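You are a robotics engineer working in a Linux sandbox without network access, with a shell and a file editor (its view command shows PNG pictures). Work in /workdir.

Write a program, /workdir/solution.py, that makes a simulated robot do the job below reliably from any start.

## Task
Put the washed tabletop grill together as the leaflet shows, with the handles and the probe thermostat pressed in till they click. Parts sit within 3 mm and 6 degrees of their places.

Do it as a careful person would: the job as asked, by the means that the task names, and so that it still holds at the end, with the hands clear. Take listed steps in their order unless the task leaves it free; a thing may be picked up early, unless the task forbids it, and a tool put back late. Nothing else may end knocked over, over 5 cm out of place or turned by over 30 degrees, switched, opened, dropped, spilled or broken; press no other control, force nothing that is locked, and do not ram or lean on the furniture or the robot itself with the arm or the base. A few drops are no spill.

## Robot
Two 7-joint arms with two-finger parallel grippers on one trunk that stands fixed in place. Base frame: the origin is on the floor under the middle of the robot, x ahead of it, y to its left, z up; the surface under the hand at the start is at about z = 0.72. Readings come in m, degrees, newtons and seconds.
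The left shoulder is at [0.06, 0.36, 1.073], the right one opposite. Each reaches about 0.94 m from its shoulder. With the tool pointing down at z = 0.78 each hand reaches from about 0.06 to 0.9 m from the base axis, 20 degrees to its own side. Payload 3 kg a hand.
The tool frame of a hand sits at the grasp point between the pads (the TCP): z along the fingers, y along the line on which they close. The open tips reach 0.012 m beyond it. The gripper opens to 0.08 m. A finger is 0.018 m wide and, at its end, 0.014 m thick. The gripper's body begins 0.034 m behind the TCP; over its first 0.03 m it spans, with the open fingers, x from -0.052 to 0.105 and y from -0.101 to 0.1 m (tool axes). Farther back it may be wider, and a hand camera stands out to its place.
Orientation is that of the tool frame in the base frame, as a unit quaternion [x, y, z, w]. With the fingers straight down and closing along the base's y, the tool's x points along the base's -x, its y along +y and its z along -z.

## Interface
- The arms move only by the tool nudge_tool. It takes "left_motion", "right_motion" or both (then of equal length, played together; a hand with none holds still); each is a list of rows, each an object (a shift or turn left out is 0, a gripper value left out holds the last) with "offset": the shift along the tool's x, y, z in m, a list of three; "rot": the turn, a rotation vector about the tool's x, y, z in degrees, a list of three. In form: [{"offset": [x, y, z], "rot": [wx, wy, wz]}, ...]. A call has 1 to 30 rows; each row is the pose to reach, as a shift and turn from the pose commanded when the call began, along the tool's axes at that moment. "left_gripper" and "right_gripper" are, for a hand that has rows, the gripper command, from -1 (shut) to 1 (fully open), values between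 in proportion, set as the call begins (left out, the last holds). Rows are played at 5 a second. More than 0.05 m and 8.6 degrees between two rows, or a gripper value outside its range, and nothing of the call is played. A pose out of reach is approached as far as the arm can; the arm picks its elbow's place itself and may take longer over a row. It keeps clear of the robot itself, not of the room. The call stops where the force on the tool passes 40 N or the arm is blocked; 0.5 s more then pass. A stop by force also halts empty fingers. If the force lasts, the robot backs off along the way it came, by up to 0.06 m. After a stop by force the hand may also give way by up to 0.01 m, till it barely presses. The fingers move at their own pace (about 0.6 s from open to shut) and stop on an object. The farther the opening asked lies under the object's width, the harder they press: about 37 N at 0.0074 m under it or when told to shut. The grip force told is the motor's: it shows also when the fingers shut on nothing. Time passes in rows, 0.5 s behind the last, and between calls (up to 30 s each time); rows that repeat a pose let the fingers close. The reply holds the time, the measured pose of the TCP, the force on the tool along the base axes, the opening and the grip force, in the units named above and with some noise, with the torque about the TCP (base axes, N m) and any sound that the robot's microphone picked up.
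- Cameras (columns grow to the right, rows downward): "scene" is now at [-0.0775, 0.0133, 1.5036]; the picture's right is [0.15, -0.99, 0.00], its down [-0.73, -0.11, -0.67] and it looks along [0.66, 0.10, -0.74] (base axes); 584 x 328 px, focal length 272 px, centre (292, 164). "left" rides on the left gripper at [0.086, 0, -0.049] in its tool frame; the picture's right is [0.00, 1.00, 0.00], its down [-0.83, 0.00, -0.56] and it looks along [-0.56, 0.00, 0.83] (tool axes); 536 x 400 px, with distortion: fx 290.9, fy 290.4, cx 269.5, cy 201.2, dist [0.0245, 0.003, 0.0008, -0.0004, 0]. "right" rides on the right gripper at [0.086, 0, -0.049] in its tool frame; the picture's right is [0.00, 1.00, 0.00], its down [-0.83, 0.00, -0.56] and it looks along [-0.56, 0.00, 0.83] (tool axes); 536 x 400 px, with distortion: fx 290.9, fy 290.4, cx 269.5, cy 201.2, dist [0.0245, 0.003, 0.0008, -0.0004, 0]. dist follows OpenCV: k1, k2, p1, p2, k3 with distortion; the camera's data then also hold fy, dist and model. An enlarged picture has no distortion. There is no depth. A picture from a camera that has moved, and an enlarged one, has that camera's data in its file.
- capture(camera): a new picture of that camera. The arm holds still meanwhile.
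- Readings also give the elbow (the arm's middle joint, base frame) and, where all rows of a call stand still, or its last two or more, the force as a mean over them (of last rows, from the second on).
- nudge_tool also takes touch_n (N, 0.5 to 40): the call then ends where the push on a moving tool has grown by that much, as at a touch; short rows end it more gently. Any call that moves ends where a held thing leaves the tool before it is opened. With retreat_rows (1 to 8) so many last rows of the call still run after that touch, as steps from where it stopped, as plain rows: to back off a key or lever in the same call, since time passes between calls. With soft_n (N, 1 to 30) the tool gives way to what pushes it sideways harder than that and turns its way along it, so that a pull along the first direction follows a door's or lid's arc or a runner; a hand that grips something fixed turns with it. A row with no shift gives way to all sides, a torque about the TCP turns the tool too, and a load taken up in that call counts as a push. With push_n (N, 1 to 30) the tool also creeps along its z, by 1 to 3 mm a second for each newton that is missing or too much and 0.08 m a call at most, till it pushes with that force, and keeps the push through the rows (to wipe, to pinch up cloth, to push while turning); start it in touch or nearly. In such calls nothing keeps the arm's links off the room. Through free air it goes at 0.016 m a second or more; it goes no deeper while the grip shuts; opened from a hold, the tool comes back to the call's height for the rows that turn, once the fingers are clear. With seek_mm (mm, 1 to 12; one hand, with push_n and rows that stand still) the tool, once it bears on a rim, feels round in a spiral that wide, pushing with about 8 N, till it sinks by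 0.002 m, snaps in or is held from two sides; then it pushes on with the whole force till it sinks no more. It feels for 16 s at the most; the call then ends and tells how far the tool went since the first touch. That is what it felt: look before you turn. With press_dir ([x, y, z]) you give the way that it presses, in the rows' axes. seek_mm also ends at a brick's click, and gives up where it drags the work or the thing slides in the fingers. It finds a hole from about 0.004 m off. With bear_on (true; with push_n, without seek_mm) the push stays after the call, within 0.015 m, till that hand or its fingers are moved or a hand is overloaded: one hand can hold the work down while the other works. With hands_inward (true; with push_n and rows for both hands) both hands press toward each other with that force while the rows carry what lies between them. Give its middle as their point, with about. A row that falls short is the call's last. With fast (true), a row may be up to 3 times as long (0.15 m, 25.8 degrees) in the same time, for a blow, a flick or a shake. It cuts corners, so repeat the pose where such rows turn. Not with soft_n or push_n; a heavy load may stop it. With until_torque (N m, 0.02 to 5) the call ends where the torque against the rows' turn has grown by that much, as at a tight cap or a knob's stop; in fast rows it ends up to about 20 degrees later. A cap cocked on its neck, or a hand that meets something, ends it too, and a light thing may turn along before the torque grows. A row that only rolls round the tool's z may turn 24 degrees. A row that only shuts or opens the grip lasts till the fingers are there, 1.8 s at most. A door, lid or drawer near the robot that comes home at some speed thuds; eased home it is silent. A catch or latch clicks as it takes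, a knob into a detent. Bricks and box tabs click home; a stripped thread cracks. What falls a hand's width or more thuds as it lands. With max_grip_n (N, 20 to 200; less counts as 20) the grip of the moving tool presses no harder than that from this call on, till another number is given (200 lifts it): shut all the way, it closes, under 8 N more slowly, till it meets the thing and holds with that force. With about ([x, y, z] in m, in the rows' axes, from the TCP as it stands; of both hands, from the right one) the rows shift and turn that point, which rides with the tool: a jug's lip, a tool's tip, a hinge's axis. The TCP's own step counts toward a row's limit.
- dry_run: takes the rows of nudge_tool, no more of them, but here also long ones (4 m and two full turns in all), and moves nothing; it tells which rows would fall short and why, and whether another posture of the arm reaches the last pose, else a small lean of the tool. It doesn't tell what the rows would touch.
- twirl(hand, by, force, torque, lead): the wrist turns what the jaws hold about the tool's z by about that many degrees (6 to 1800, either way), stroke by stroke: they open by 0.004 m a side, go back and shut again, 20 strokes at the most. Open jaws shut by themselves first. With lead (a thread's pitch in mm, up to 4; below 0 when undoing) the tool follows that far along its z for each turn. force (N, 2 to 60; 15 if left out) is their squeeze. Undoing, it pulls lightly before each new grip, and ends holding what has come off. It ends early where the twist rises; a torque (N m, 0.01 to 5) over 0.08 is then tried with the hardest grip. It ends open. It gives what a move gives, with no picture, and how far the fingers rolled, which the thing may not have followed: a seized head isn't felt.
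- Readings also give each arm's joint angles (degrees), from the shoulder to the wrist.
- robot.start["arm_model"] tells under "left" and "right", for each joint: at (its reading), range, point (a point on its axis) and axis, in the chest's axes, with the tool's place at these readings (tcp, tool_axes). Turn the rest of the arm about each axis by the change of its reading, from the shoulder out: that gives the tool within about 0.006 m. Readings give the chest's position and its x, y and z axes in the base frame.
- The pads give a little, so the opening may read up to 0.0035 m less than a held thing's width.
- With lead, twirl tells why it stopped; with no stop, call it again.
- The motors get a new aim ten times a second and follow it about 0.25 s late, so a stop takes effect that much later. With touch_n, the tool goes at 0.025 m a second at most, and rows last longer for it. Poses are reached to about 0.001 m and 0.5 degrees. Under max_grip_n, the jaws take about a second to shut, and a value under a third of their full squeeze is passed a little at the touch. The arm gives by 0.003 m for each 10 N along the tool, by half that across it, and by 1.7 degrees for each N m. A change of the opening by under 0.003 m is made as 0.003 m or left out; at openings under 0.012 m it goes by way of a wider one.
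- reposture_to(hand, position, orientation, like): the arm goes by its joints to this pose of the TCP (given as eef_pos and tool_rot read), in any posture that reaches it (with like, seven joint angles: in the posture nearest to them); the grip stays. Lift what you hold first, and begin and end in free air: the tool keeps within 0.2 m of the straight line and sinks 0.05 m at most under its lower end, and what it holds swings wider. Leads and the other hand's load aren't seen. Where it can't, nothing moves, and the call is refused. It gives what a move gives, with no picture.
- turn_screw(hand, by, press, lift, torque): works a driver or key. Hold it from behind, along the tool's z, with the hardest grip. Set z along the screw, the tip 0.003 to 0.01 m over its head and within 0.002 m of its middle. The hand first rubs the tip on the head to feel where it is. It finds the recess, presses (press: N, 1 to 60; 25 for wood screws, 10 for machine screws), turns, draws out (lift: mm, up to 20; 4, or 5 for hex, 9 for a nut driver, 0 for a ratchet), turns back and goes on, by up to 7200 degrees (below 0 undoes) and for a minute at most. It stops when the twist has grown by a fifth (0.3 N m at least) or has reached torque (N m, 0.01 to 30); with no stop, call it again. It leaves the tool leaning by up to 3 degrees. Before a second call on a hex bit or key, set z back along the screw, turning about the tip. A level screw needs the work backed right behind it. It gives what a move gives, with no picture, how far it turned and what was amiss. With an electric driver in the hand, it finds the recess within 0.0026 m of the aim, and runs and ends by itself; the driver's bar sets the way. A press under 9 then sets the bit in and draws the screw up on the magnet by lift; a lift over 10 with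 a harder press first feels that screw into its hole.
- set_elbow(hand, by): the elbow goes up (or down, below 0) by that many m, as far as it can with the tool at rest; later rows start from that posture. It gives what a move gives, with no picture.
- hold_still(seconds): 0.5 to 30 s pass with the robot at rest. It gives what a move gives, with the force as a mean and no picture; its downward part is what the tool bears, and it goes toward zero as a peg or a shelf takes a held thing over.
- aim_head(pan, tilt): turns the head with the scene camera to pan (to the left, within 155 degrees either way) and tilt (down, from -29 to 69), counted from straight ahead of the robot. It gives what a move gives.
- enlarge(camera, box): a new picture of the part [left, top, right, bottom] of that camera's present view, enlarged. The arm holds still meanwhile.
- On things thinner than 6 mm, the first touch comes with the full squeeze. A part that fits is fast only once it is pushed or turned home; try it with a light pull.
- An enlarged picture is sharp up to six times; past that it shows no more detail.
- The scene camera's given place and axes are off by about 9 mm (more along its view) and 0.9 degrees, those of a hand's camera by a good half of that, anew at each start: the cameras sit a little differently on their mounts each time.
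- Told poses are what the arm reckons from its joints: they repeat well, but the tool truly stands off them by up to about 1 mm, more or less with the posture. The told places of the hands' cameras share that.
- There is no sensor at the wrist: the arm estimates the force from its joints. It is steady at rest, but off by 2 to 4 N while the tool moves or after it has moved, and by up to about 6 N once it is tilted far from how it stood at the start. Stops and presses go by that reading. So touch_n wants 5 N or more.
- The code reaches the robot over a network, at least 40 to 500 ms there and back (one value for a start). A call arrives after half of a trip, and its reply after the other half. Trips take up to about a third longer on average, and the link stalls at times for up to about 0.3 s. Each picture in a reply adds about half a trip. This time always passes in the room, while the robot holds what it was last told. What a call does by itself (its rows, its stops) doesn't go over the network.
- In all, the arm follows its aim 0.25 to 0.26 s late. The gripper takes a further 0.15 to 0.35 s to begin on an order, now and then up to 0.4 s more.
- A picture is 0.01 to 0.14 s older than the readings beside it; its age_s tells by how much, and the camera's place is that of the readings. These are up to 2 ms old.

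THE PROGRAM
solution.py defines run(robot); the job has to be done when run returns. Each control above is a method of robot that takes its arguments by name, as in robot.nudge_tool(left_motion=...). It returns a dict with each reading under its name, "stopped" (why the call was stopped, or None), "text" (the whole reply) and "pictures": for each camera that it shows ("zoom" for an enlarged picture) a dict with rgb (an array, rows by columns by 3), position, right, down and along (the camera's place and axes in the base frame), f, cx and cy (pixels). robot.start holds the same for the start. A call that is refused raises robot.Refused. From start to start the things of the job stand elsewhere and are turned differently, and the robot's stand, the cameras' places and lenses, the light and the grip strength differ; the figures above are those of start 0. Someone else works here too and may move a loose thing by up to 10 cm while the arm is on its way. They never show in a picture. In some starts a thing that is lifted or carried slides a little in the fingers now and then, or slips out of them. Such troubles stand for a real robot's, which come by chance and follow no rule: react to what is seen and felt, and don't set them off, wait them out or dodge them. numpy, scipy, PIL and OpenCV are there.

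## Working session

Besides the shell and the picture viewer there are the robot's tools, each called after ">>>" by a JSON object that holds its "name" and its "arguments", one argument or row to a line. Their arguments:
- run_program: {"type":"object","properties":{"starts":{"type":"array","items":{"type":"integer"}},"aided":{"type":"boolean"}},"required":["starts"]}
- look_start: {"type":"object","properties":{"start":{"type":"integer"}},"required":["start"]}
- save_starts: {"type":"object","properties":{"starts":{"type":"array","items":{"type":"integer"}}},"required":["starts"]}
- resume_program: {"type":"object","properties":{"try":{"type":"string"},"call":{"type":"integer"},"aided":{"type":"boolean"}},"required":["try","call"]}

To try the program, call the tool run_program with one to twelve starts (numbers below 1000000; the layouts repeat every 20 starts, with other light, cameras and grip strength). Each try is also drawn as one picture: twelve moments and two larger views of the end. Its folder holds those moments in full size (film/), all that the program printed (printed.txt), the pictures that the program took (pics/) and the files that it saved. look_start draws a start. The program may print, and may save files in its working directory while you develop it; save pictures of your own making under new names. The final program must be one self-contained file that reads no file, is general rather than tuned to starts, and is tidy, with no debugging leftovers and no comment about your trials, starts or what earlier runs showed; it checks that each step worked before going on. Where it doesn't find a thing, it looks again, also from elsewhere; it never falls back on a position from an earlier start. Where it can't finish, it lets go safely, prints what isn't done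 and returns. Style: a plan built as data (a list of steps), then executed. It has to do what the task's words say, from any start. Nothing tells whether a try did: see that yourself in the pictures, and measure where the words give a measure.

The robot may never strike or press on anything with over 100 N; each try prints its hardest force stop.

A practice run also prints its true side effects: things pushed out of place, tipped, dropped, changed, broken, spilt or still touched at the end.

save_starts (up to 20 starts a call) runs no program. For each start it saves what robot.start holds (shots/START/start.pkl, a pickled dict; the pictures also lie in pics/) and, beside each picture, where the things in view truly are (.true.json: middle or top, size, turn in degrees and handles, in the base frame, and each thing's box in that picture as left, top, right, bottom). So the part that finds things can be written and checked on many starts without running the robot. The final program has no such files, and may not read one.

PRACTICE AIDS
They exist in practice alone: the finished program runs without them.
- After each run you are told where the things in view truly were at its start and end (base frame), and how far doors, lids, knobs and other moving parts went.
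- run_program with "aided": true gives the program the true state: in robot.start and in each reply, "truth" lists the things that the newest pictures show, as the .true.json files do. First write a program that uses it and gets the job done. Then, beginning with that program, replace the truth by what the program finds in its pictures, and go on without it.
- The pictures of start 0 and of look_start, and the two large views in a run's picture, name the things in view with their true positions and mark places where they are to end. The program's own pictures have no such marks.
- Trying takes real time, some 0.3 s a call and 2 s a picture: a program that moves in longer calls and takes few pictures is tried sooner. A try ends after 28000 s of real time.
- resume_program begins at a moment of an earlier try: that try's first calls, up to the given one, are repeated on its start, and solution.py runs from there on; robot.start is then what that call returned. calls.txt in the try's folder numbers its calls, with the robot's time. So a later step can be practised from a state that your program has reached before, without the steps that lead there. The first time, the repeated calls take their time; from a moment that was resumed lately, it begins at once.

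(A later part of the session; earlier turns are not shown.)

```bash
cd /workdir && cat src/f_kinds.py src/g_bench.py src/h_planning.py src/j_plan.py
```

```text
# ---------------------------------------------------------------------------------------------------------- kinds

@dataclass(eq=False)
class Hold:
    """The tool's pose in a part's frame, the part's width there, and how wide the hand opens round it."""
    pose: np.ndarray
    width: float
    opening: int
    cost: float
    hang: float = 0.0       # the angle by which a part that is too heavy to be held level is tipped up

    def tip(self, share=1.0):
        """The part's motion, in its own frame, while it is tipped up about the rim that lies opposite the hold."""
        side = np.sign(self.pose[0, 3])
        hinge = mm(-77 * side, 0, 10)
        return hinge @ turn(y=-side * self.hang * share) @ inv(hinge)


def holds(point, yaws, width, opening, tilts=(0,), roll=0, cost=0.0, hang=0.0):
    """Holds at a point. At yaw 0 the fingers close along the part's y; a tilt above 0 raises the camera."""
    return [Hold(mm(*point) @ turn(z=yaw) @ DOWN @ turn(x=roll) @ turn(y=tilt), width, opening,
                 cost + abs(tilt - tilts[0]) / 12, hang) for yaw, tilt in itertools.product(yaws, tilts)]


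@dataclass(eq=False)
class Kind:
    name: str
    shape: Shape
    holds: list
    tone: tuple                                                 # least and most brightness, and most colour
    grid: float                                                 # the step at which pictures are searched, mm
    count: int = 1
    twins: list = field(default_factory=lambda: turns(0))       # turns after which it is the same
    rests: list = field(default_factory=lambda: [np.eye(4)])    # how it may lie on a level top
    slack: tuple = (0,)                                         # angles by which the closing fingers may right it
    sway: float = 0.0                                           # how far it is free to lean in its slot
    reach_down: float = 0.0                                     # how far past the hold the tips feel for it, mm
    speed: float = 1.0


DARK, GREY, WHITE, MIRROR = (0.15, 0.7, 0.55), (0.35, 1.7, 0.52), (0.72, 3.0, 0.5), (0.15, 1.1, 1.0)
TILTS, WIDE_TILTS = (0, 15, -15), (0, 15, -15, 30, -30)
HALF_TURN = turns(0, 180)
IN_RACK = [turn(x=angle) for angle in (4, -4, 9, -9)]
SLACK, GUARD_SLACK = (0, 6, -6, 11, -11), tuple(range(-30, 31, 2))

CHUTE = Kind(
    "grease chute", chute_shape(),
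    holds((0, 0, 30), [90], 18, 28, WIDE_TILTS) + holds((0, 0, 30), [0], 40, 48, WIDE_TILTS, cost=1)
    + holds((-6, 0, 30.5), [0], 40, 48, [-48], cost=5) + holds((6.5, 0, 29.5), [0], 40, 48, [56], cost=6)
    + holds((8, 0, 23), [0], 40, 48, [81], cost=3) + holds((-8, 0, 23), [0], 40, 48, [-81], cost=3),
    GREY, 1.0, twins=HALF_TURN, rests=[np.eye(4), mm(z=5) @ turn(y=81)])
REFLECTOR = Kind(
    "heat reflector", reflector_shape(), holds((0, 0, 17), [90, -90], 3, 20, TILTS), GREY, 2.0, slack=SLACK, speed=0.7)
INSULATOR = Kind(
    "insulator", insulator_shape(),
    holds((0, 0, 28), [0], 18, 26, TILTS) + holds((0, 0, 29.5), [0], 18, 26, (30, -30), cost=3)
    + holds((-7.5, 0, 22.5), [0], 18, 30, [-47], cost=3) + holds((0, -10, 13), [0], 26, 36, roll=-90, cost=2)
    + holds((-6, 0, 13), [0], 18, 28, [-90], cost=2) + holds((-8, 0, 18), [0], 18, 28, (-90, -75), cost=3)
    + holds((-8, 0, 8), [0], 18, 28, (-90, -105), cost=3),
    WHITE, 1.0, count=4, rests=[np.eye(4), mm(z=9) @ turn(y=90)],
    twins=[yaw @ end for yaw in turns(*range(0, 360, 15)) for end in (np.eye(4), mm(z=26) @ turn(x=180))])
ELEMENT = Kind(
    "heating element", element_shape(),
    holds((0, 0, 20), [90, -90], 44, 54, TILTS)
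    + [hold for x in (34, -34) for hold in holds((x, 90, 16), [90, -90], 6.6, 18, TILTS, cost=8)],
    DARK, 1.5, slack=SLACK, speed=0.7)
PLATE = Kind(
    "cooking plate", plate_shape(),
    [hold for point in ((-79, -23, 26), (-79, 23, 26), (79, 0, 26)) for hang, cost in ((45, 0), (38, 3))
     for hold in holds(point, [-90, 90], 4, 13, cost=cost, hang=hang)],
    DARK, 2.5, slack=(0, 5, -5), reach_down=7, speed=0.5)
HANDLE = Kind(
    "carrying handle", handle_shape(),
    holds((0, 0, 42), [0], 16, 26, TILTS) + holds((0, -6, 40), [0], 12, 24, TILTS, roll=-90, cost=2)
    + holds((0, 6, 40), [0], 12, 24, TILTS, roll=90, cost=2)
    + [hold for x in (34, -34) for hold in holds((x, 7.5, 21), [90], 13.4, 26, [65], cost=5)],
    DARK, 1.5, count=2, twins=HALF_TURN, rests=[np.eye(4), mm(z=7) @ turn(x=90)])
SIDE_GUARD = Kind(
    "sloped splash guard", side_guard_shape(),
    holds((25, 0, 61), [0, 180], 2, 10, WIDE_TILTS) + holds((-10, 0, 60), [0, 180], 2, 10, WIDE_TILTS, cost=1)
    + holds((7, 0, 72), [0, 180], 2, 10, TILTS, cost=5),
    MIRROR, 1.5, count=2, rests=IN_RACK, slack=GUARD_SLACK, sway=9, speed=0.8)
BACK_GUARD = Kind(
    "long splash guard", back_guard_shape(),
    holds((0, 0, 69), [0], 2, 10, WIDE_TILTS) + holds((0, 0, 73), [0], 2, 10, TILTS, cost=5),
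    MIRROR, 2.0, twins=HALF_TURN, rests=IN_RACK, slack=GUARD_SLACK, sway=9, speed=0.8)
WARMER = Kind(
    "bun warmer", warmer_shape(),
    holds((0, 0, 18), [90], 46, 54, WIDE_TILTS) + holds((0, 45, 18), [90, -90], 46, 54, WIDE_TILTS, cost=3)
    + holds((0, 85, 18), [90, -90], 46, 54, WIDE_TILTS, cost=9),
    GREY, 2.0, twins=HALF_TURN, slack=SLACK, speed=0.8)
THERMOSTAT = Kind(
    "probe thermostat", thermostat_shape(),
    holds((-36, 0, 18), [180], 40, 52, (20, 10, 0, 30)) + holds((-40, 0, 18), [0], 40, 52, (0, -15), cost=3),
    GREY, 1.5)
CUP = Kind(
    "grease cup", cup_shape(),
    holds((-46, 0, 20), [180], 21.5, 34, (25, 12, 35)) + holds((-43.5, 0, 22), [180], 21.5, 34, cost=3)
    + holds((-46, 0, 22), [0], 21.5, 34, (-22, 0), cost=4),
    DARK, 2.0)


# ---------------------------------------------------------------------------------------------------------- bench

@dataclass(eq=False)
class Place:
    """Where a part may be put, in the housing's frame."""
    pose: np.ndarray
    clear: tuple = (0, 0, 25)       # the shift by which the part is clear of that place, mm
    drop: float = 0.0               # how far above it the fingers let go, mm
    guided: float = 3.0             # how far before it the part is already guided, mm
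    clicks: bool = False
    within: float = 4.0             # how far from it the part may be seen, mm; less where the part is not held to it
    play: tuple = (1.5, 1.5, 2, 1.5, 1.5, 1)    # how it may lie otherwise there: along and about its axes, mm, degrees
    tries: tuple = (None,) * 3      # for each try, the shift by which the part is aimed off, mm; None is to feel round
    wall: int = 0                   # the side, along its y, of the wall on which the part is to lean


def slot(pose, wall):
    """The place of a guard."""
    tries = [(0, 0), (0, 0), (0, 1), (0, -1), (1.5, 0), (-1.5, 0), (1.5, 1), (-1.5, -1), (1.5, -1), (-1.5, 1), (0, 2),
             (0, -2), (3, 0), (-3, 0)]
    return Place(pose, (0, 0, 26), guided=9, within=2.3, play=(1.2, 0.5, 0.5, 3, 0.4, 0.3), tries=tries, wall=wall)


def socket(pose, depth, **rest):
    """The place of a part that goes in from the front."""
    tries = [(0, 0), (0, 1.2), (0, -1.2), (0, 0, 1.2), (0, 0, -1.2), None, None]
    return Place(pose, (-depth, 0, 0), play=(2, 1.2, 0.6, 0.5, 0.5, 1), tries=tries, **rest)


@dataclass(eq=False)
class Part:
    kind: Kind
    pose: np.ndarray
    place: Place = None             # where it was last put
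    seated: bool = False

    @property
    def body(self):
        return self.kind.shape, self.pose

    @property
    def middle(self):
        return apply(self.pose, self.kind.shape.middle)


def upright_at(shape, pose):
    """The base's axes at a shape's middle, in the shape's own frame."""
    return inv(pose) @ shift(*apply(pose, shape.middle))


def has_tone(kind, pose, views, others):
    """Whether a place in the views is about as bright, and as grey, as the kind."""
    colours = []
    for view in views:
        points = apply(pose, kind.shape.filling)
        points = points[view.shows(points, others=others)]
        if len(points):
            colours += list(view.colours(points) / view.usual)
    if not colours:
        return False
    colour, (darkest, brightest, most_coloured) = np.median(colours, 0), kind.tone
    return darkest < colour.mean() < brightest and np.ptp(colour) / max(colour.max(), 0.5) < most_coloured


class Bench:
    """What is known of the table: where the housing stands and where the parts are."""

    def __init__(self, housing):
        self.housing = housing
        self.table = housing        # where the housing stood at first
        self.parts = []
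        self.lost = []              # parts that are to be looked for near where they were last known
        self.holders = []           # the room of parts that have stood in holders or on pegs
        self.misses = []            # the kind, spot, arm and hold of each grasp that failed

    def bodies(self, but=None):
        return [(HOUSING, self.housing)] + [part.body for part in self.parts if part is not but]

    def room(self, bodies, but=None, most=0.02):
        return room_between(bodies, self.bodies(but) + [(SURROUNDINGS, self.table), (TOP, self.table)], most)

    def missing(self, kind):
        return kind.count - sum(part.kind is kind for part in self.parts)

    def loose(self, kind):
        return [part for part in self.parts if part.kind is kind and not part.seated]

    def neighbours(self, part, distance):
        """The loose parts that stand within a distance of a part, the nearest first."""
        rooms = {other: room_between([part.body], [other.body], distance)
                 for other in self.parts if other is not part and not other.seated}
        return sorted((other for other in rooms if rooms[other] < distance), key=rooms.get)

    def is_urgent(self, part):
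        """Whether a part lies in the housing, or stands between two others that may lean over on it."""
        inside = np.all(np.abs(apply(inv(self.housing), part.middle)[:2]) < (0.1, 0.16))
        return inside or bool(part.kind.sway) and len(self.neighbours(part, 0.032)) > 1

    def lose(self, part):
        if part in self.parts:
            self.parts.remove(part)
            self.lost.append(part)

    def misses_at(self, part):
        """The arms and holds with which grasps have failed where a part is taken to be."""
        return [(arm, hold) for kind, spot, arm, hold in self.misses
                if kind is part.kind and np.linalg.norm(spot - part.middle) < 12 * MM]

    def plausible(self, kind, pose, views):
        """Whether a part may be at a pose: one not yet known, of the right tone, with room and with a support."""
        shape, middle = kind.shape, apply(pose, kind.shape.middle)
        low = apply(pose, shape.frame)[:, 2].min() < self.table[2, 3] + 25 * MM
        return (all(np.linalg.norm(middle - part.middle) > 12 * MM for part in self.parts if part.kind is kind)
                and has_tone(kind, pose, views, self.bodies()) and self.room([(shape, mm(z=3) @ pose)]) > -4 * MM
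                and (low or room_between([(shape, mm(z=-6) @ pose)], self.bodies()) < 2 * MM))

    def candidates(self, kind, views, levels):
        """Fits of a kind's shape to the likeliest places in the views, on tops at the levels; the best first."""
        shape, fits = kind.shape, []
        for view, rest, level in itertools.product(views, kind.rests, levels):
            rest = shift(*-apply(rest, shape.middle)[:2]) @ rest
            sweep = 360 / sum((rest @ twin @ inv(rest))[2, 2] > 0.99 for twin in kind.twins)
            centre = view.ground(view.centre, self.table[2, 3] + level * MM)[0]
            radius = 0.4 * np.linalg.norm(view.pose[:3, 3] - centre) * view.size[0] / view.focal
            poses = (pose for pose in search(view, shape, rest, centre, radius, kind.grid, sweep, 80)
                     if self.plausible(kind, pose, views))
            for pose in itertools.islice(poses, 3 + 2 * kind.count):
                about = upright_at(shape, pose)
                for start in [pose, pose @ about @ turn(z=180) @ inv(about)][:1 + (sweep > 180)]:
                    doubt = spread(2, 2, 3, 2.5, 2.5, 2, upright_at(shape, start))
                    fits.append(fit(shape, start, views, doubt, self.bodies()))
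        return sorted((self.discount(kind, found) for found in fits), key=lambda found: -found.score)

    def discount(self, kind, found):
        """Lowers the score of a find for grasps that have failed there, and if it shows in one view only."""
        found.score -= 0.04 * len(self.misses_at(Part(kind, found.pose))) + 0.12 * (found.views < 2)
        return found


# ------------------------------------------------------------------------------------------------------- planning

@dataclass
class Move:
    """One pick and place. The twins are the turns of the part under which the hold is meant at either end."""
    arm: Arm
    hold: Hold
    pick_twin: np.ndarray
    slack: float
    place: Place
    place_twin: np.ndarray

    @property
    def target(self):
        """The pose, in the housing's frame, at which the part arrives."""
        return self.place.pose @ self.place_twin @ self.hold.tip()


BACK_OFF = mm(z=-55)
SPOTS = [(-153, -110, 0), (-153, 0, 0), (-153, 110, 0), (-40, 340, 6), (-60, -330, 4), (90, -330, 4), (0, -480, 4)]


def ways_to_hold(bench, arms, part, pose, clear, slacks):
    """For each arm and hold that can be at a part with this pose: the cost, the twin and the slack that do best."""
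    floor = TOP, shift(*pose[:2, 3], apply(pose, part.kind.shape.frame)[:, 2].min())
    found = {}
    for arm, hold in itertools.product(arms, part.kind.holds):
        choices = []
        for twin, slack in itertools.product(part.kind.twins, slacks):
            tool = pose @ twin @ hold.pose @ turn(x=slack)
            if tool[2, 2] < -0.4 and abs((pose @ twin @ hold.pose)[2, 1]) < 0.4:
                choices.append((arm.strain(tool) + (slack / 4) ** 2 / 2, tool, twin, slack))
        for cost, tool, twin, slack in sorted(choices, key=lambda choice: choice[0]):
            if cost >= found.get((arm, hold), [np.inf])[0]:
                break
            fingers = finger_shape(hold.opening)
            tipped = pose @ twin @ hold.tip() @ inv(pose @ twin) @ tool
            hands = [(shape, at) for shape in (fingers, PALM) for at in (tool, tool @ mm(z=-15), tool @ mm(z=-30))]
            hands += [(PALM, tipped)] * bool(hold.hang)
            if clear[2] == 0:
                hands += [(PALM, mm(*np.multiply(clear, share)) @ tool) for share in (0.25, 0.5, 0.75, 1)]
                hands += [(fingers, mm(*clear) @ tool), (part.kind.shape, mm(*clear) @ pose)]
            room = min(bench.room(hands, part, 5 * MM), room_between([(fingers, tool)], [floor]) + 2 * MM) / MM
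            if room > 0.3:
                cost += (5 - room) * 0.6 + arm.strain(tool @ BACK_OFF) / 2
                cost += arm.strain(mm(*clear) @ tipped) * (2 if hold.hang else 0.5)
                if cost < found.get((arm, hold), [np.inf])[0]:
                    found[arm, hold] = cost, twin, slack
    return found


def stops_for(bench, part):
    """Free places where a part may be set down for another hold or for the other arm."""
    kind, shape = part.kind, part.kind.shape
    stops, poses = [], []
    if kind is HANDLE:
        stops = [Place(mm(0, y, 38), drop=6, guided=3.5) for y in (153, -153)]
    if kind is SIDE_GUARD:
        stops = [slot(mm(5, 129 * side, 44), -side) for side in (1, -1)]
    if kind is INSULATOR:
        poses += [bench.housing @ mm(-89, y, 62) for y in (70, -70)]
        poses += [bench.table @ mm(*spot) @ kind.rests[1] for spot in ((-165, -160, 0), (-165, 160, 0), (60, 350, 6))]
    elif not kind.sway:
        rest = shift(*-apply(kind.rests[-1], shape.middle)[:2]) @ kind.rests[-1]
        poses += [bench.table @ mm(*spot) @ yaw @ rest for spot in SPOTS for yaw in turns(0, 90, 180, 270)]
        if part.place is None and (rest[2, 2] > 0.9 or lean(part.pose) > 45):
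            here = shift(*part.middle)
            poses += [here @ yaw @ inv(here) @ part.pose for yaw in turns(*range(30, 360, 30))]
    stops += [Place(inv(bench.housing) @ pose, guided=9) for pose in poses
              if room_between([(shape, pose)], bench.holders) > 12 * MM]
    return [stop for stop in stops
            if bench.room([(shape, mm(*stop.clear) @ bench.housing @ stop.pose)], part) > 4 * MM
            and (stop.drop or stop.wall or bench.room([(shape, mm(z=7) @ bench.housing @ stop.pose)], part) > 4 * MM)]


def plan_moves(bench, arms, part, seat, stops):
    """The cheapest moves that bring a part to its seat, if need be by way of one or two stops, and their cost."""
    @functools.cache
    def placing(place):
        return ways_to_hold(bench, arms, part, mm(z=place.drop) @ bench.housing @ place.pose, place.clear, [0])

    def cheapest(sources, place):
        options = [(np.inf, [])]
        for cost, moves, picking in sources:
            for (arm, hold), (pick_cost, pick_twin, slack) in picking.items():
                if (arm, hold) in placing(place):
                    place_cost, place_twin, _ = placing(place)[arm, hold]
                    options.append((cost + 4 + hold.cost + pick_cost + place_cost,
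                                    moves + [Move(arm, hold, pick_twin, slack, place, place_twin)]))
        return min(options, key=lambda option: option[0])

    misses = bench.misses_at(part)
    picking = ways_to_hold(bench, arms, part, part.pose, (0, 0, 40), part.kind.slack)
    sources = [(0, [], {way: (cost + 6 * misses.count(way), *rest) for way, (cost, *rest) in picking.items()})]
    best = cheapest(sources, seat)
    for enough in (20, 45):
        if best[0] > enough:
            sources = [(*cheapest(sources, stop), placing(stop)) for stop in stops]
            best = min(best, cheapest(sources, seat), key=lambda option: option[0])
    return best


def plan_room(bench, arms, part, seat, other):
    """The move that takes another part out of the way between a part and its seat, or None if none helps."""
    def helps(pose):
        trial = copy.copy(bench)
        trial.parts = [each for each in bench.parts if each is not other] + [Part(other.kind, pose)]
        return plan_moves(trial, arms, part, seat, stops_for(trial, part))[0] < np.inf

    if not helps(shift(z=1.0) @ other.pose):
        return None
    plans = sorted((plan_moves(bench, arms, other, stop, []) for stop in stops_for(bench, other)), key=lambda p: p[0])
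    moves = [moves[0] for _, moves in plans if moves]
    return next((move for move in moves if helps(bench.housing @ move.place.pose)), None)


# ----------------------------------------------------------------------------------------------------------- plan

PLAN = [
    (CHUTE, Place(mm(-89, 0, 38), (0, 0, 22), drop=10, guided=8)),
    (REFLECTOR, Place(mm(0, 0, 38.2), (0, 0, 32))),
    *[(INSULATOR, Place(mm(x, y, 39.7), (0, 0, 19), drop=9.3)) for x in (55, -55) for y in (95, -95)],
    (ELEMENT, Place(mm(0, -74, 39.7), (0, 0, 30))),
    (PLATE, Place(mm(0, 0, 55.8), (0, 0, 22), within=2.4)),
    *[(HANDLE, Place(mm(0, y, 38), (0, 0, 22), guided=11, clicks=True)) for y in (153, -153)],
    *[(SIDE_GUARD, slot(mm(5, 129 * side, 44), -side)) for side in (1, -1)],
    (BACK_GUARD, slot(mm(89, 0, 44) @ turn(z=90), -1)),
    (WARMER, Place(mm(43, 0, 96), (0, 0, 28), guided=12, within=2.4)),
    (THERMOSTAT, socket(mm(-104, -88, 10), 45, guided=25, clicks=True)),
    (CUP, socket(mm(-72.3, 0, 10), 87, drop=2, guided=5, within=2.4)),
]


def run(robot):
    job, left_to_do = Job(robot), list(PLAN)
    try:
        job.get_bearings()
        job.survey([kind for kind, _ in PLAN])
        while left_to_do:
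            job.carry_out(*left_to_do[0])
            left_to_do.pop(0)
    except (Trouble, robot.Refused) as trouble:
        print("Stopped, since %s. Not put in: %s." % (trouble, ", ".join(kind.name for kind, _ in left_to_do)))
    job.withdraw()
```

```bash
cd /workdir && cat src/d_vision.py src/e_arm.py
```

```text
# --------------------------------------------------------------------------------------------------------- vision

class View:
    """A picture without distortion. Its camera's told pose is mended by the shared array mount."""

    def __init__(self, picture, mount=None, blockers=()):
        self.rgb = np.ascontiguousarray(picture["rgb"])
        self.smooth = cv2.GaussianBlur(self.rgb.astype(np.float32), (0, 0), 0.7)
        self.focal = picture["f"]
        self.centre = np.array([picture["cx"], picture["cy"]]) - 0.5
        self.size = np.array(self.rgb.shape[1::-1])
        u, _, v = np.linalg.svd(np.c_[picture["right"], picture["down"], picture["along"]])
        self.told = shift(*picture["position"])
        self.told[:3, :3] = u @ v
        self.mount = np.eye(4) if mount is None else mount
        self.blockers = list(blockers)
        self.usual = float(np.median(self.smooth[::3, ::3].max(2)))
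        grain = cv2.Sobel(self.smooth, cv2.CV_32F, 1, 0, scale=1 / 8)
        self.grain = max(float(np.percentile(np.linalg.norm(grain[::3, ::3], axis=2), 30)), 0.3)

    @property
    def pose(self):
        return self.told @ self.mount

    def project(self, points):
        local = apply(inv(self.pose), points)
        return self.focal * local[..., :2] / np.maximum(local[..., 2:], 1e-3) + self.centre

    def shows(self, points, border=4, others=()):
        """Which points lie in the picture and are hidden by nothing that is known."""
        pixels = self.project(points)
        seen = np.all((pixels > border) & (pixels < self.size - 1 - border), -1)
        for shape, pose in self.blockers + list(others):
            back = inv(pose)
            seen[seen] = ~shape.hides(apply(back, self.pose[:3, 3]), apply(back, points[seen]), 0.4 * MM)
        return seen

    def sample(self, pixels, image=None):
        pixels = pixels.astype(np.float32)
        image = self.smooth if image is None else image
        return cv2.remap(image, pixels[..., 0], pixels[..., 1], cv2.INTER_LINEAR, borderMode=cv2.BORDER_REPLICATE)

    def colours(self, points):
        return self.sample(self.project(np.reshape(points, (1, -1, 3))))[0]

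    def ground(self, pixels, height):
        """Where the rays through the pixels meet a level plane."""
        pixels = np.atleast_2d(pixels)
        rays = np.c_[(pixels - self.centre) / self.focal, np.ones(len(pixels))] @ self.pose[:3, :3].T
        return self.pose[:3, 3] + rays * ((height - self.pose[2, 3]) / np.minimum(rays[:, 2:], -0.05))


class Edges:
    """The edges of a shape that a view should show, and the picture's contrast across each of them.

    Offsets are counted in pixels, or in steps of FINEST where the pixels are finer than the shapes are exact.
    """
    STEP, FINEST = 0.5, 0.4 * MM

    def __init__(self, view, shape, pose, reach, others=()):
        to_camera = inv(view.pose) @ pose
        eye = inv(to_camera)[:3, 3]
        points, tangents, bright, marks = shape.outline(eye, pose[2, :3])
        seen = np.linalg.norm(np.cross(unit(points - eye), tangents), axis=1) > 0.25
        seen[seen] = view.shows(apply(pose, points[seen]), others=others)
        seen[seen] = ~shape.hides(eye, points[seen], -0.12 * MM)
        self.index, self.count = np.flatnonzero(seen), int(seen.sum())
        points, tangents, bright, self.marks = points[seen], tangents[seen], bright[seen], marks[seen]
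        self.pixels = view.project(apply(pose, points))
        along = unit(view.project(apply(pose, points + tangents * 1e-4)) - self.pixels)
        self.normals = along[:, ::-1] * (-1, 1)
        local = apply(to_camera, points)
        coarse = np.maximum(self.FINEST * view.focal / local[:, 2:], 1)
        pull = np.c_[self.normals, -np.sum(self.normals * local[:, :2], 1) / local[:, 2]]
        pull *= view.focal / local[:, 2:] / coarse
        self.by_camera = -np.c_[pull, np.cross(local, pull)]
        pull = pull @ to_camera[:3, :3]
        self.by_pose = np.c_[pull, np.cross(points, pull)]
        self.polarity = np.sign(np.round(np.sum(pull * bright, 1), 6))
        self.floor = 1.2 * view.grain + 0.8
        self.offsets = np.arange(-int(reach / self.STEP) - 1, int(reach / self.STEP) + 2) * self.STEP
        self.contrast = np.zeros((self.count, len(self.offsets)))
        if self.count:
            across = np.r_[self.offsets - self.STEP, self.offsets[-2:] + self.STEP]
            line = self.pixels[:, None] + across[:, None] * (coarse * self.normals)[:, None]
            colour = sum(view.sample(line + k * (coarse * along)[:, None]) for k in (-1.5, 0, 1.5)) / 3
            change = (colour[:, 2:] - colour[:, :-2]) / (2 * self.STEP)
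            self.contrast = np.linalg.norm(change, axis=2)
            self.contrast[change.sum(2) * self.polarity[:, None] < 0] = 0

    def response(self):
        return self.contrast ** 2 / (self.contrast ** 2 + (2.5 * self.floor) ** 2)

    def nearest(self, width):
        """For each edge point the offset of the best edge near it, in pixels, and how clear that edge is."""
        c = self.contrast
        peaks = (c[:, 1:-1] >= c[:, :-2]) & (c[:, 1:-1] > c[:, 2:]) & (c[:, 1:-1] > self.floor)
        merit = peaks * np.sqrt(c[:, 1:-1]) * np.exp(-0.5 * (self.offsets[1:-1] / width) ** 2)
        rows, best = np.arange(self.count), merit.argmax(1) + 1
        left, top, right = (c[rows, best + k] for k in (-1, 0, 1))
        part = np.clip(0.5 * (left - right) / np.minimum(left - 2 * top + right, -1e-6), -0.5, 0.5)
        return self.offsets[best] + part * self.STEP, peaks.any(1) * self.response()[rows, best]

    def weigh(self, width):
        """Offsets, and weights for them that fade where an edge lies farther off than width."""
        offsets, clear = self.nearest(width)
        return offsets, clear / (1 + (2 * offsets / width) ** 2) ** 2


@dataclass
class Fit:
    pose: np.ndarray
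    score: float = 0.0
    count: int = 0          # how many edge points it rests on
    views: int = 0          # how many views show enough of them


def coarse_fit(shape, pose, views, doubt, others):
    """The pose within the doubt at which the edges meet the most contrast."""
    rng = np.random.default_rng(0)
    probes = [Edges(view, shape, pose, 0, others) for view in views]
    reaches = [min(2.5 * np.percentile(np.linalg.norm(e.by_pose @ doubt, axis=1), 90) + 3, 70) if e.count else 0
               for e in probes]
    if max(reaches) < 5:
        return pose
    found = [Edges(view, shape, pose, max(reaches), others) for view in views]
    response = np.vstack([e.response() for e in found])
    slopes = np.vstack([e.by_pose for e in found]) @ doubt / Edges.STEP
    keep = np.linspace(0, len(response) - 1, min(len(response), 400)).astype(int)
    response, slopes = response[keep], slopes[keep]
    response -= gaussian_filter1d(response, 12, axis=1, mode="nearest") * 0.7
    middle, rows = response.shape[1] // 2, np.arange(len(response))
    steps = np.vstack([np.zeros(6), rng.normal(size=(3000, 6)) * 1.1])
    for blur, scatter in zip(np.geomspace(max(max(reaches) / 8, 1.2), 1.2, 5), np.geomspace(0.4, 0.04, 5)):
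        blurred = gaussian_filter1d(response, blur, axis=1, mode="nearest")
        at = np.clip(np.rint(steps @ slopes.T).astype(int) + middle, 0, 2 * middle)
        merit = blurred[rows, at].mean(1) * (1 - 0.004 * np.sum(steps ** 2, 1))
        best = steps[np.argsort(-merit)[:25]]
        steps = np.vstack([best, np.repeat(best, 40, 0) + rng.normal(size=(1000, 6)) * scatter])
    return pose @ as_pose(doubt @ best[0])


def fit(shape, pose, views, doubt, others=()):
    """Fits a shape's edges to the views, beginning at a pose that may be off by the doubt."""
    start, trust = pose, np.linalg.inv(doubt @ doubt.T)
    pose = coarse_fit(shape, pose, views, doubt, others)
    for width in (3.0, 2.0, 1.5, 1.2, 1.0, 1.0):
        matrix, vector = trust.copy(), -trust @ as_step(inv(start) @ pose)
        hits, marks = [], []
        for view in views:
            edges = Edges(view, shape, pose, 2 * width + 0.5, others)
            offsets, weights = edges.weigh(width)
            weights *= min(1, 100 / max(edges.count, 1))
            matrix += edges.by_pose.T @ (edges.by_pose * weights[:, None])
            vector += edges.by_pose.T @ (weights * offsets)
            hits.append(edges.nearest(width)[1] * np.exp(-(offsets / 1.3) ** 4))
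            marks.append(edges.marks > 0)
        pose = pose @ as_pose(np.linalg.solve(matrix, vector))
    showing, hits, marks = sum(len(each) > 25 for each in hits), np.concatenate(hits), np.concatenate(marks)
    weights = 1 + marks * 0.3 * len(hits) / max(marks.sum(), 8)
    return Fit(pose, hits @ weights / max(weights.sum(), 30), len(hits), showing)


def edge_maps(view, centre, half, step):
    """For the picture laid flat on a level grid: how well edges answer in 24 directions, by their sign or not."""
    axis = (np.arange(4 * half + 2) - 2 * half - 0.5) * step / 2
    pixels = view.project(np.stack([*np.meshgrid(axis, axis), np.zeros((len(axis),) * 2)], -1) + centre)
    inside = np.all((pixels > 2) & (pixels < view.size - 3), -1)
    pitch = step / 2 * view.focal / np.linalg.norm(view.pose[:3, 3] - centre)
    flat = view.sample(pixels, cv2.GaussianBlur(view.smooth, (0, 0), max(0.4 * pitch, 0.3)))
    dx, dy = (cv2.Sobel(flat, cv2.CV_32F, k, 1 - k, scale=1 / 8 / pitch) for k in (1, 0))
    dx, dy, power, *double = (cv2.resize(inside * image.sum(2), None, fx=0.5, fy=0.5, interpolation=cv2.INTER_AREA)
                              for image in (dx, dy, dx * dx + dy * dy, dx * dx - dy * dy, 2 * dx * dy))
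    double = double / (power + (1.5 + 1.5 * view.grain) ** 2)

    @functools.cache
    def answer(signed, sector):
        angle = sector * np.pi / 12
        edge = np.maximum(double[0] * np.cos(2 * angle) + double[1] * np.sin(2 * angle), 0).astype(np.float32)
        if signed:
            edge *= dx * np.cos(angle) + dy * np.sin(angle) > 0
        return cv2.GaussianBlur(edge, (0, 0), 0.8) - 0.7 * cv2.blur(edge, (13, 13))
    return answer


def search(view, shape, rest, centre, radius, grid, sweep=360.0, keep=5):
    """Candidates for a shape's pose, found by sliding the edges that show from above over the picture laid flat.

    rest is the shape's pose on its support. It is turned about the upright through the sweep, in degrees, and moved
    within the radius round the centre; grid is the step in millimetres.
    """
    points, tangents, bright, _ = shape.outline(apply(inv(rest), Z), rest[2, :3])
    eyes = [apply(inv(rest), (x, y, 1)) for x, y in itertools.product((0.2, -0.2), repeat=2)]
    used = sum(shape.hides(eye, points, -0.12 * MM) for eye in eyes) <= 1
    points, tangents, bright = apply(rest, points), tangents @ rest[:3, :3].T, bright @ rest[:3, :3].T
    used = np.flatnonzero(used & (abs(tangents[:, 2]) < 0.7))
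    used = used[np.linspace(0, len(used) - 1, min(len(used), 130)).astype(int)]
    points, tangents, bright = points[used], tangents[used], bright[used]
    signed = np.linalg.norm(bright[:, :2], axis=1) > 0.3
    facing = np.where(signed, np.arctan2(bright[:, 1], bright[:, 0]), np.arctan2(tangents[:, 0], -tangents[:, 1]))
    sides = np.where(abs(tangents[:, 0]) > abs(tangents[:, 1]), points[:, 1] > 0, 2 + (points[:, 0] > 0))

    step, extent = grid * MM, np.linalg.norm(points[:, :2], axis=1).max()
    inner, margin = int(radius / step), int(extent / step) + 2
    levels = np.rint((points[:, 2].max() - points[:, 2]) / (3.5 * step)).astype(int)
    maps = {level: edge_maps(view, centre + Z * points[levels == level, 2].mean(), inner + margin, step)
            for level in set(levels)}

    size, turns = 2 * inner + 1, int(np.radians(sweep) * extent / (1.6 * step)) + 1
    best, best_yaw = np.full((size, size), -1, np.float32), np.zeros((size, size))
    for yaw in ((np.arange(turns) + 0.5) / turns - 0.5) * sweep:
        offsets = np.rint(apply(turn(z=yaw), points)[:, :2] / step).astype(int) + margin
        sectors = np.rint((facing + np.radians(yaw)) * 12 / np.pi).astype(int) % np.where(signed, 24, 12)
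        sums = np.zeros((4, size, size), np.float32)
        for (i, j), side, level, sign, sector in zip(offsets, sides, levels, signed, sectors):
            sums[side] += maps[level](sign, sector)[j:j + size, i:i + size]
        total = np.sqrt(np.maximum(sums, 0)).sum(0)
        best_yaw[total > best] = yaw
        np.maximum(best, total, out=best)
    rows, columns = np.nonzero((best == cv2.dilate(best, np.ones((7, 7)))) & (best > 0))
    order = np.argsort(-best[rows, columns])[:keep]
    return [shift(*centre) @ shift((i - inner) * step, (j - inner) * step) @ turn(z=best_yaw[j, i]) @ rest
            for j, i in zip(rows[order], columns[order])]


def calibrate(pad_view, shape, pose, doubt, views, sightings):
    """Finds how a camera truly sits on its hand, from views of one standing shape and a view of the pads.

    sightings are the shape's poses as each view alone gives them. The views' shared mount is changed in place.
    Returns the shape's pose, a factor for the focal length, and how far the views stray from their told poses.
    """
    mount, start, factor, pads_show = pad_view.mount, pose, 1.0, False
    told = [view.told for view in (pad_view, *views)]
    for view, sighting in zip(views, sightings):
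        view.told = pose @ inv(sighting) @ view.told
    views = [pad_view, *views]
    allowed = np.diag(block_diag(doubt, spread(6, 6, 9, 1, 1, 1), 0.005, spread(0.1, 0.1, 0.1, 0.15, 0.15, 0.15),
                                 *[spread(0.6, 0.6, 0.6, 0.08, 0.08, 0.08)] * len(sightings)))
    for stage, width in enumerate((3.0, 3.0, 2.0, 2.0, 2.0, 1.5, 1.2, 1.0, 1.0)):
        if stage == 3:
            pads = fit(PADS, pad_view.tool, [pad_view], spread(1.5, 1.5, 2, 0.1, 0.1, 0.2))
            pads_show = pads.score > 0.65 and apart(pads.pose, pad_view.tool)[0] < 6 * MM
            pad_view.told = pad_view.tool @ inv(pads.pose) @ pad_view.told
        state = np.concatenate([as_step(inv(start) @ pose), as_step(mount), [factor - 1]]
                               + [as_step(inv(first) @ view.told) for first, view in zip(told, views)])
        matrix, vector = np.diag(allowed ** -2), -state / allowed ** 2
        for i, view in list(enumerate(views))[not pads_show:]:
            edges = Edges(view, shape, pose, 2 * width + 0.5) if i else Edges(view, PADS, view.tool, 2 * width + 0.5)
            offsets, weights = edges.weigh(width)
            slopes = np.zeros((edges.count, len(allowed)))
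            slopes[:, 0:6] = edges.by_pose * (i > 0)
            slopes[:, 6:12] = slopes[:, 13 + 6 * i:19 + 6 * i] = edges.by_camera
            slopes[:, 12] = np.sum((edges.pixels - view.centre) * edges.normals, 1)
            matrix += 4 * slopes.T @ (slopes * weights[:, None])
            vector += 4 * slopes.T @ (weights * offsets)
        step = np.linalg.solve(matrix, vector)
        pose, mount[:], factor = pose @ as_pose(step[0:6]), mount @ as_pose(step[6:12]), factor * (1 + step[12])
        for i, view in enumerate(views):
            view.told = view.told @ as_pose(step[13 + 6 * i:19 + 6 * i])
            view.focal *= 1 + step[12]
    return pose, factor, max(apart(first, view.told)[0] for first, view in zip(told, views))


# ----------------------------------------------------------------------------------------------------------- arms

class Camera:
    """A camera on a carrier: a hand, or for the head camera the robot's base."""

    def __init__(self, robot, name, carrier):
        self.robot, self.name = robot, name
        self.first = View(robot.start["pictures"][name])
        self.place = inv(carrier) @ self.first.told
        self.mount = np.eye(4)
        self.focal_scale = 1.0

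    def picture(self, carrier, points=None, most=5.0):
        frame = self.first.size
        low, high = np.zeros(2), frame.astype(float)
        if points is not None:
            local = apply(inv(carrier @ self.place @ self.mount), points)
            pixels = self.first.focal * local[:, :2] / np.maximum(local[:, 2:], 0.02) + self.first.centre
            pixels = np.clip(pixels, low, high)
            size = frame * np.clip(np.max((np.ptp(pixels, axis=0) + 10) / frame), 1 / most, 1)
            low = np.clip((pixels.min(0) + pixels.max(0) - size) / 2, 0, frame - size)
            high = low + size
        box = [int(round(v)) for v in (*low, *high)]
        view = View(self.robot.enlarge(camera=self.name, box=box)["pictures"]["zoom"], self.mount)
        view.focal *= self.focal_scale
        return view


class Arm:
    """One arm with its hand and camera. Moves are given as poses of the tool in the base frame."""
    ROW_SHIFT, ROW_TURN = 0.044, 7.8

    def __init__(self, robot, name):
        self.robot, self.name = robot, name
        self.side = 1 if name == "left" else -1
        self.reply = robot.start
        model = robot.start["arm_model"][name]
        chest = shift(*robot.start["chest position"])
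        chest[:3, :3] = np.array(robot.start["chest axes"]).T
        tool = shift(*model["tcp"])
        tool[:3, :3] = Rotation.from_matrix(np.array(model["tool_axes"]).T).as_matrix()
        self.rest_tool = chest @ tool
        self.rest_angles = np.array(model["at"])
        self.points = apply(chest, model["point"])
        self.axes = unit(np.array(model["axis"])) @ chest[:3, :3].T
        self.limits = np.array(model["range"])
        self.camera = Camera(robot, name, self.pose)
        self.aim = None                 # the commanded pose, while the tool is pressed away from it
        self.load = None                # the part in the fingers
        self.hold = None                # how it was grasped
        self.grip = None                # its pose in the tool's frame
        self.clicked = False
        self.home = shift(0.42, 0.46 * self.side, 1.02) @ DOWN

    # kinematics

    def forward(self, angles):
        """The tool's pose, and the points and axes of the joints."""
        moved, points, axes = np.eye(4), np.zeros((7, 3)), np.zeros((7, 3))
        for i, change in enumerate(np.radians(angles - self.rest_angles)):
            points[i], axes[i] = moved[:3, :3] @ self.points[i] + moved[:3, 3], moved[:3, :3] @ self.axes[i]
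            joint = np.eye(4)
            joint[:3, :3] = cv2.Rodrigues(self.axes[i] * change)[0]
            joint[:3, 3] = self.points[i] - joint[:3, :3] @ self.points[i]
            moved = moved @ joint
        return moved @ self.rest_tool, points, axes

    def solve(self, pose):
        """The joint angles that reach a pose with the elbow up, or None."""
        towards = pose[:3, 3] - 0.2 * pose[:3, 2] - self.points[0]
        if np.linalg.norm(towards) > 0.83:
            return None
        swing = np.degrees(np.arctan2(towards[1], towards[0])) * self.axes[0, 2]
        angles = np.array([swing, 20.0, 0.0, 110.0, 0.0, 50.0, 0.0])
        reached, _, axes = self.forward(angles)
        rest = Rotation.from_matrix(pose[:3, :3] @ reached[:3, :3].T).as_quat()
        angles[6] = np.degrees(2 * np.arctan2(rest[:3] @ axes[6], rest[3]))
        pull = np.array([0, 0, 1, 0, 0.08, 0, 0]) * 3e-5
        for _ in range(30):
            reached, points, axes = self.forward(angles)
            error = np.r_[pose[:3, 3] - reached[:3, 3], cv2.Rodrigues(pose[:3, :3] @ reached[:3, :3].T)[0].ravel()]
            if np.linalg.norm(error) < 2e-4:
                middle = self.limits[6].mean()
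                angles[6] = (angles[6] - middle + 180) % 360 - 180 + middle
                return angles
            slopes = np.c_[np.cross(axes, reached[:3, 3] - points), axes]
            step = np.linalg.solve(slopes @ slopes.T + np.diag(pull + 5e-6), slopes @ error - pull * np.radians(angles))
            angles += np.degrees(step) * min(1, 0.5 / np.abs(step).max())
            angles[3] = max(angles[3], 29.0)
        return None

    def strain(self, pose):
        """How awkward a pose is: near zero where it is easy, infinite where it is not to be used."""
        angles = self.solve(pose)
        if angles is None:
            return np.inf
        room = np.minimum(angles - self.limits[:, 0], self.limits[:, 1] - angles)
        margins = np.array([room.min() - 3, (angles[3] - 38) * 0.8, angles[5] + 10, (115 - abs(angles[4])) * 0.6])
        return np.inf if margins.min() < 0 else float(np.sum((np.maximum(25 - margins, 0) / 12) ** 2))

    # readings

    @property
    def pose(self):
        pose = shift(*self.reply[self.name + "_eef_pos"])
        pose[:3, :3] = Rotation.from_quat(self.reply[self.name + "_tool_rot"]).as_matrix()
        return pose

    @property
    def angles(self):
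        return np.array(self.reply[self.name + "_joint angles"])

    @property
    def force(self):
        return np.array(self.reply[self.name + "_wrist_force"])

    @property
    def opening(self):
        return self.reply[self.name + "_finger_gap"] / MM

    @property
    def squeezes(self):
        return self.reply[self.name + "_gripper_force"] > 5

    def bodies(self, tool, gap=None):
        """The hand at a pose, with what it holds."""
        hand = [(finger_shape(round(self.opening if gap is None else gap)), tool), (PALM, tool)]
        return hand + ([(self.load.kind.shape, tool @ self.grip)] if self.load else [])

    def limbs(self):
        """The upper arm and the forearm where they are now."""
        shape, points = Shape(1000), self.forward(self.angles)[1] / MM
        shape.rod(points[1], points[3], 150)
        shape.rod(points[3], points[5], 130)
        return shape, np.eye(4)

    # moves

    def note(self, reply):
        """Takes in the reply to a move; returns why the move was stopped, if it was."""
        self.reply, self.aim = reply, None
        self.clicked |= bool(re.search(r"heard:.*(snap|click)", reply["text"]))
        if self.load:
            self.load.pose = self.pose @ self.grip
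            if "left the tool" in (reply["stopped"] or ""):
                part, self.load = self.load, None
                raise Lost(part, "slipped out of the fingers")
        return reply["stopped"]

    def play(self, poses, gap=None, **options):
        """Plays one call of rows; returns why it was stopped, if it was."""
        back = inv(self.pose if self.aim is None else self.aim)
        steps = [as_step(back @ pose) for pose in poses]
        options[self.name + "_motion"] = [{"offset": s[:3].tolist(), "rot": np.degrees(s[3:]).tolist()} for s in steps]
        if gap is not None:
            options[self.name + "_gripper"] = float(np.clip(2 * gap / OPEN - 1, -1, 1))
        try:
            stopped = self.note(self.robot.nudge_tool(**options))
        except self.robot.Refused as refusal:
            raise Trouble("a move of the %s hand was refused (%s)" % (self.name, refusal))
        pressed = np.linalg.norm(self.force) > 9 and apart(self.pose, poses[-1])[0] < 0.015
        if pressed and not stopped and "push_n" not in options:
            self.aim = poses[-1]
        return stopped

    def pace(self, path, speed=1.0):
        """Rows along a list of poses, which begin and end gently."""
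        path = [self.pose] + list(path)
        steps = [as_step(inv(a) @ b) for a, b in zip(path, path[1:])]
        sizes = [max(np.linalg.norm(s[:3]) / self.ROW_SHIFT, np.degrees(np.linalg.norm(s[3:])) / self.ROW_TURN, 1e-6)
                 for s in steps]
        marks = np.r_[0, np.cumsum(sizes)] / speed
        count = int(np.ceil(marks[-1] + 1))
        strides = np.ones(count)
        strides[[0, -1]] = 0.5
        poses = []
        for at in np.cumsum(strides) / strides.sum() * marks[-1]:
            i = min(np.searchsorted(marks, at, "right") - 1, len(steps) - 1)
            poses.append(path[i] @ as_pose(steps[i] * (at - marks[i]) / (marks[i + 1] - marks[i])))
        return poses

    def go(self, *path, speed=1.0, gap=None, rest=1, **options):
        """Moves along straight pieces through the poses; returns why it was stopped, if it was."""
        poses = self.pace(path, speed) + [path[-1]] * rest
        while poses:
            count = len(poses) if len(poses) <= 30 and self.short_turn(poses) else 20
            part, poses = poses[:count], poses[count:]
            stopped = self.play(part, gap, **options)
            if stopped:
                return stopped
            distance, angle = apart(self.pose, part[-1])
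            if poses and (distance > 0.004 or angle > 0.5):
                if distance > 0.02 or angle > 5:
                    return "fell short"
                poses.insert(0, part[-1])
        return None

    def short_turn(self, poses):
        return max(apart(self.pose, pose)[1] for pose in poses) < 170

    def move(self, *path, **options):
        """Like go, for a way that has to be free."""
        stopped = self.go(*path, **options)
        if stopped:
            raise Trouble("the %s hand could not go on (%s)" % (self.name, stopped))

    def settle(self, pose):
        """Goes gently to a pose, and once more if the joints have stuck short of it."""
        for _ in range(2):
            self.move(pose, speed=0.3)
            distance, angle = apart(self.pose, pose)
            if distance < 1 * MM and angle < 0.6:
                break

    def feel(self, pose, force, stride=1.2, expected=np.inf):
        """Creeps to a pose, by so many millimetres a row, till it is there or the push has grown by the force.

        The felt force is noisy, so a touch that comes more than the expected millimetres early is tried again.
        """
        stopped = self.go(pose, speed=stride * MM / self.ROW_SHIFT, touch_n=force)
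        if stopped and apart(self.pose, pose)[0] > expected * MM:
            return self.feel(pose, force + 1, stride)
        return stopped

    def seek(self, direction, force):
        """Feels round for the opening that the held part has missed, and pushes it in."""
        self.play([self.pose] * 3, push_n=force, seek_mm=4, press_dir=(direction @ self.pose[:3, :3]).tolist())

    def swing(self, tool, start, end):
        """Tips a hanging part up or down, from one share of its angle to another; tool is the pose at the first."""
        if not self.hold.hang:
            return tool
        level = tool @ self.grip @ inv(self.hold.tip(start))
        path = [level @ self.hold.tip(share) @ inv(self.grip) for share in np.linspace(start, end, 8)]
        self.go(*path[1:], speed=0.25, touch_n=20)
        return path[-1]

    def set_gap(self, gap):
        self.play([self.pose] * 4, gap)

    def route(self, pose, height):
        """A path at a height from over the tool to over a pose, on which the wrist turns as its joints allow."""
        start, goal = self.solve(self.pose), self.solve(pose)
        if goal is None:
            raise Trouble("a pose is out of the %s arm's reach" % self.name)
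        start = self.angles if start is None else start
        a, b = self.pose[:3, 3], pose[:3, 3]
        a, b = np.r_[a[:2], max(a[2], height)], np.r_[b[:2], max(b[2], height)]
        first, last = (inv(self.forward(angles)[0]) @ end for angles, end in ((start, self.pose), (goal, pose)))
        path = []
        for share in np.linspace(0, 1, 9):
            between = self.forward(start + (goal - start) * share)[0]
            between = between @ as_pose(as_step(first) * (1 - share) + as_step(last) * share)
            if self.load and self.hold.hang:
                between = turn(z=heading(between) - heading(self.pose)) @ self.pose
            between[:3, 3] = a + (b - a) * share
            path.append(between)
        return path

    def raise_elbow(self):
        """Brings the elbow back up if it has swung to a side."""
        angles = self.solve(self.pose)
        if angles is None:
            return
        if np.linalg.norm(self.forward(angles)[1][3] - self.forward(self.angles)[1][3]) > 0.06:
            self.note(self.robot.set_elbow(hand=self.name, by=0.2))

    # pictures

    def viewpoint(self, target, bearing, slant, distance, roll=0.0):
        """The tool pose from which the camera looks at a target, along a bearing and a slant from straight down."""
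        eye = shift(*target) @ turn(z=bearing) @ turn(y=-slant) @ turn(z=90) @ turn(x=180) @ turn(z=roll)
        return eye @ shift(z=-distance) @ inv(self.camera.place @ self.camera.mount)

    def picture(self, points=None):
        """An enlarged picture that takes in the points, or the camera's whole view."""
        view = self.camera.picture(self.pose, points)
        view.tool = view.told @ inv(self.camera.place)
        view.blockers = [(finger_shape(round(self.opening)), view.tool)]
        return view
```

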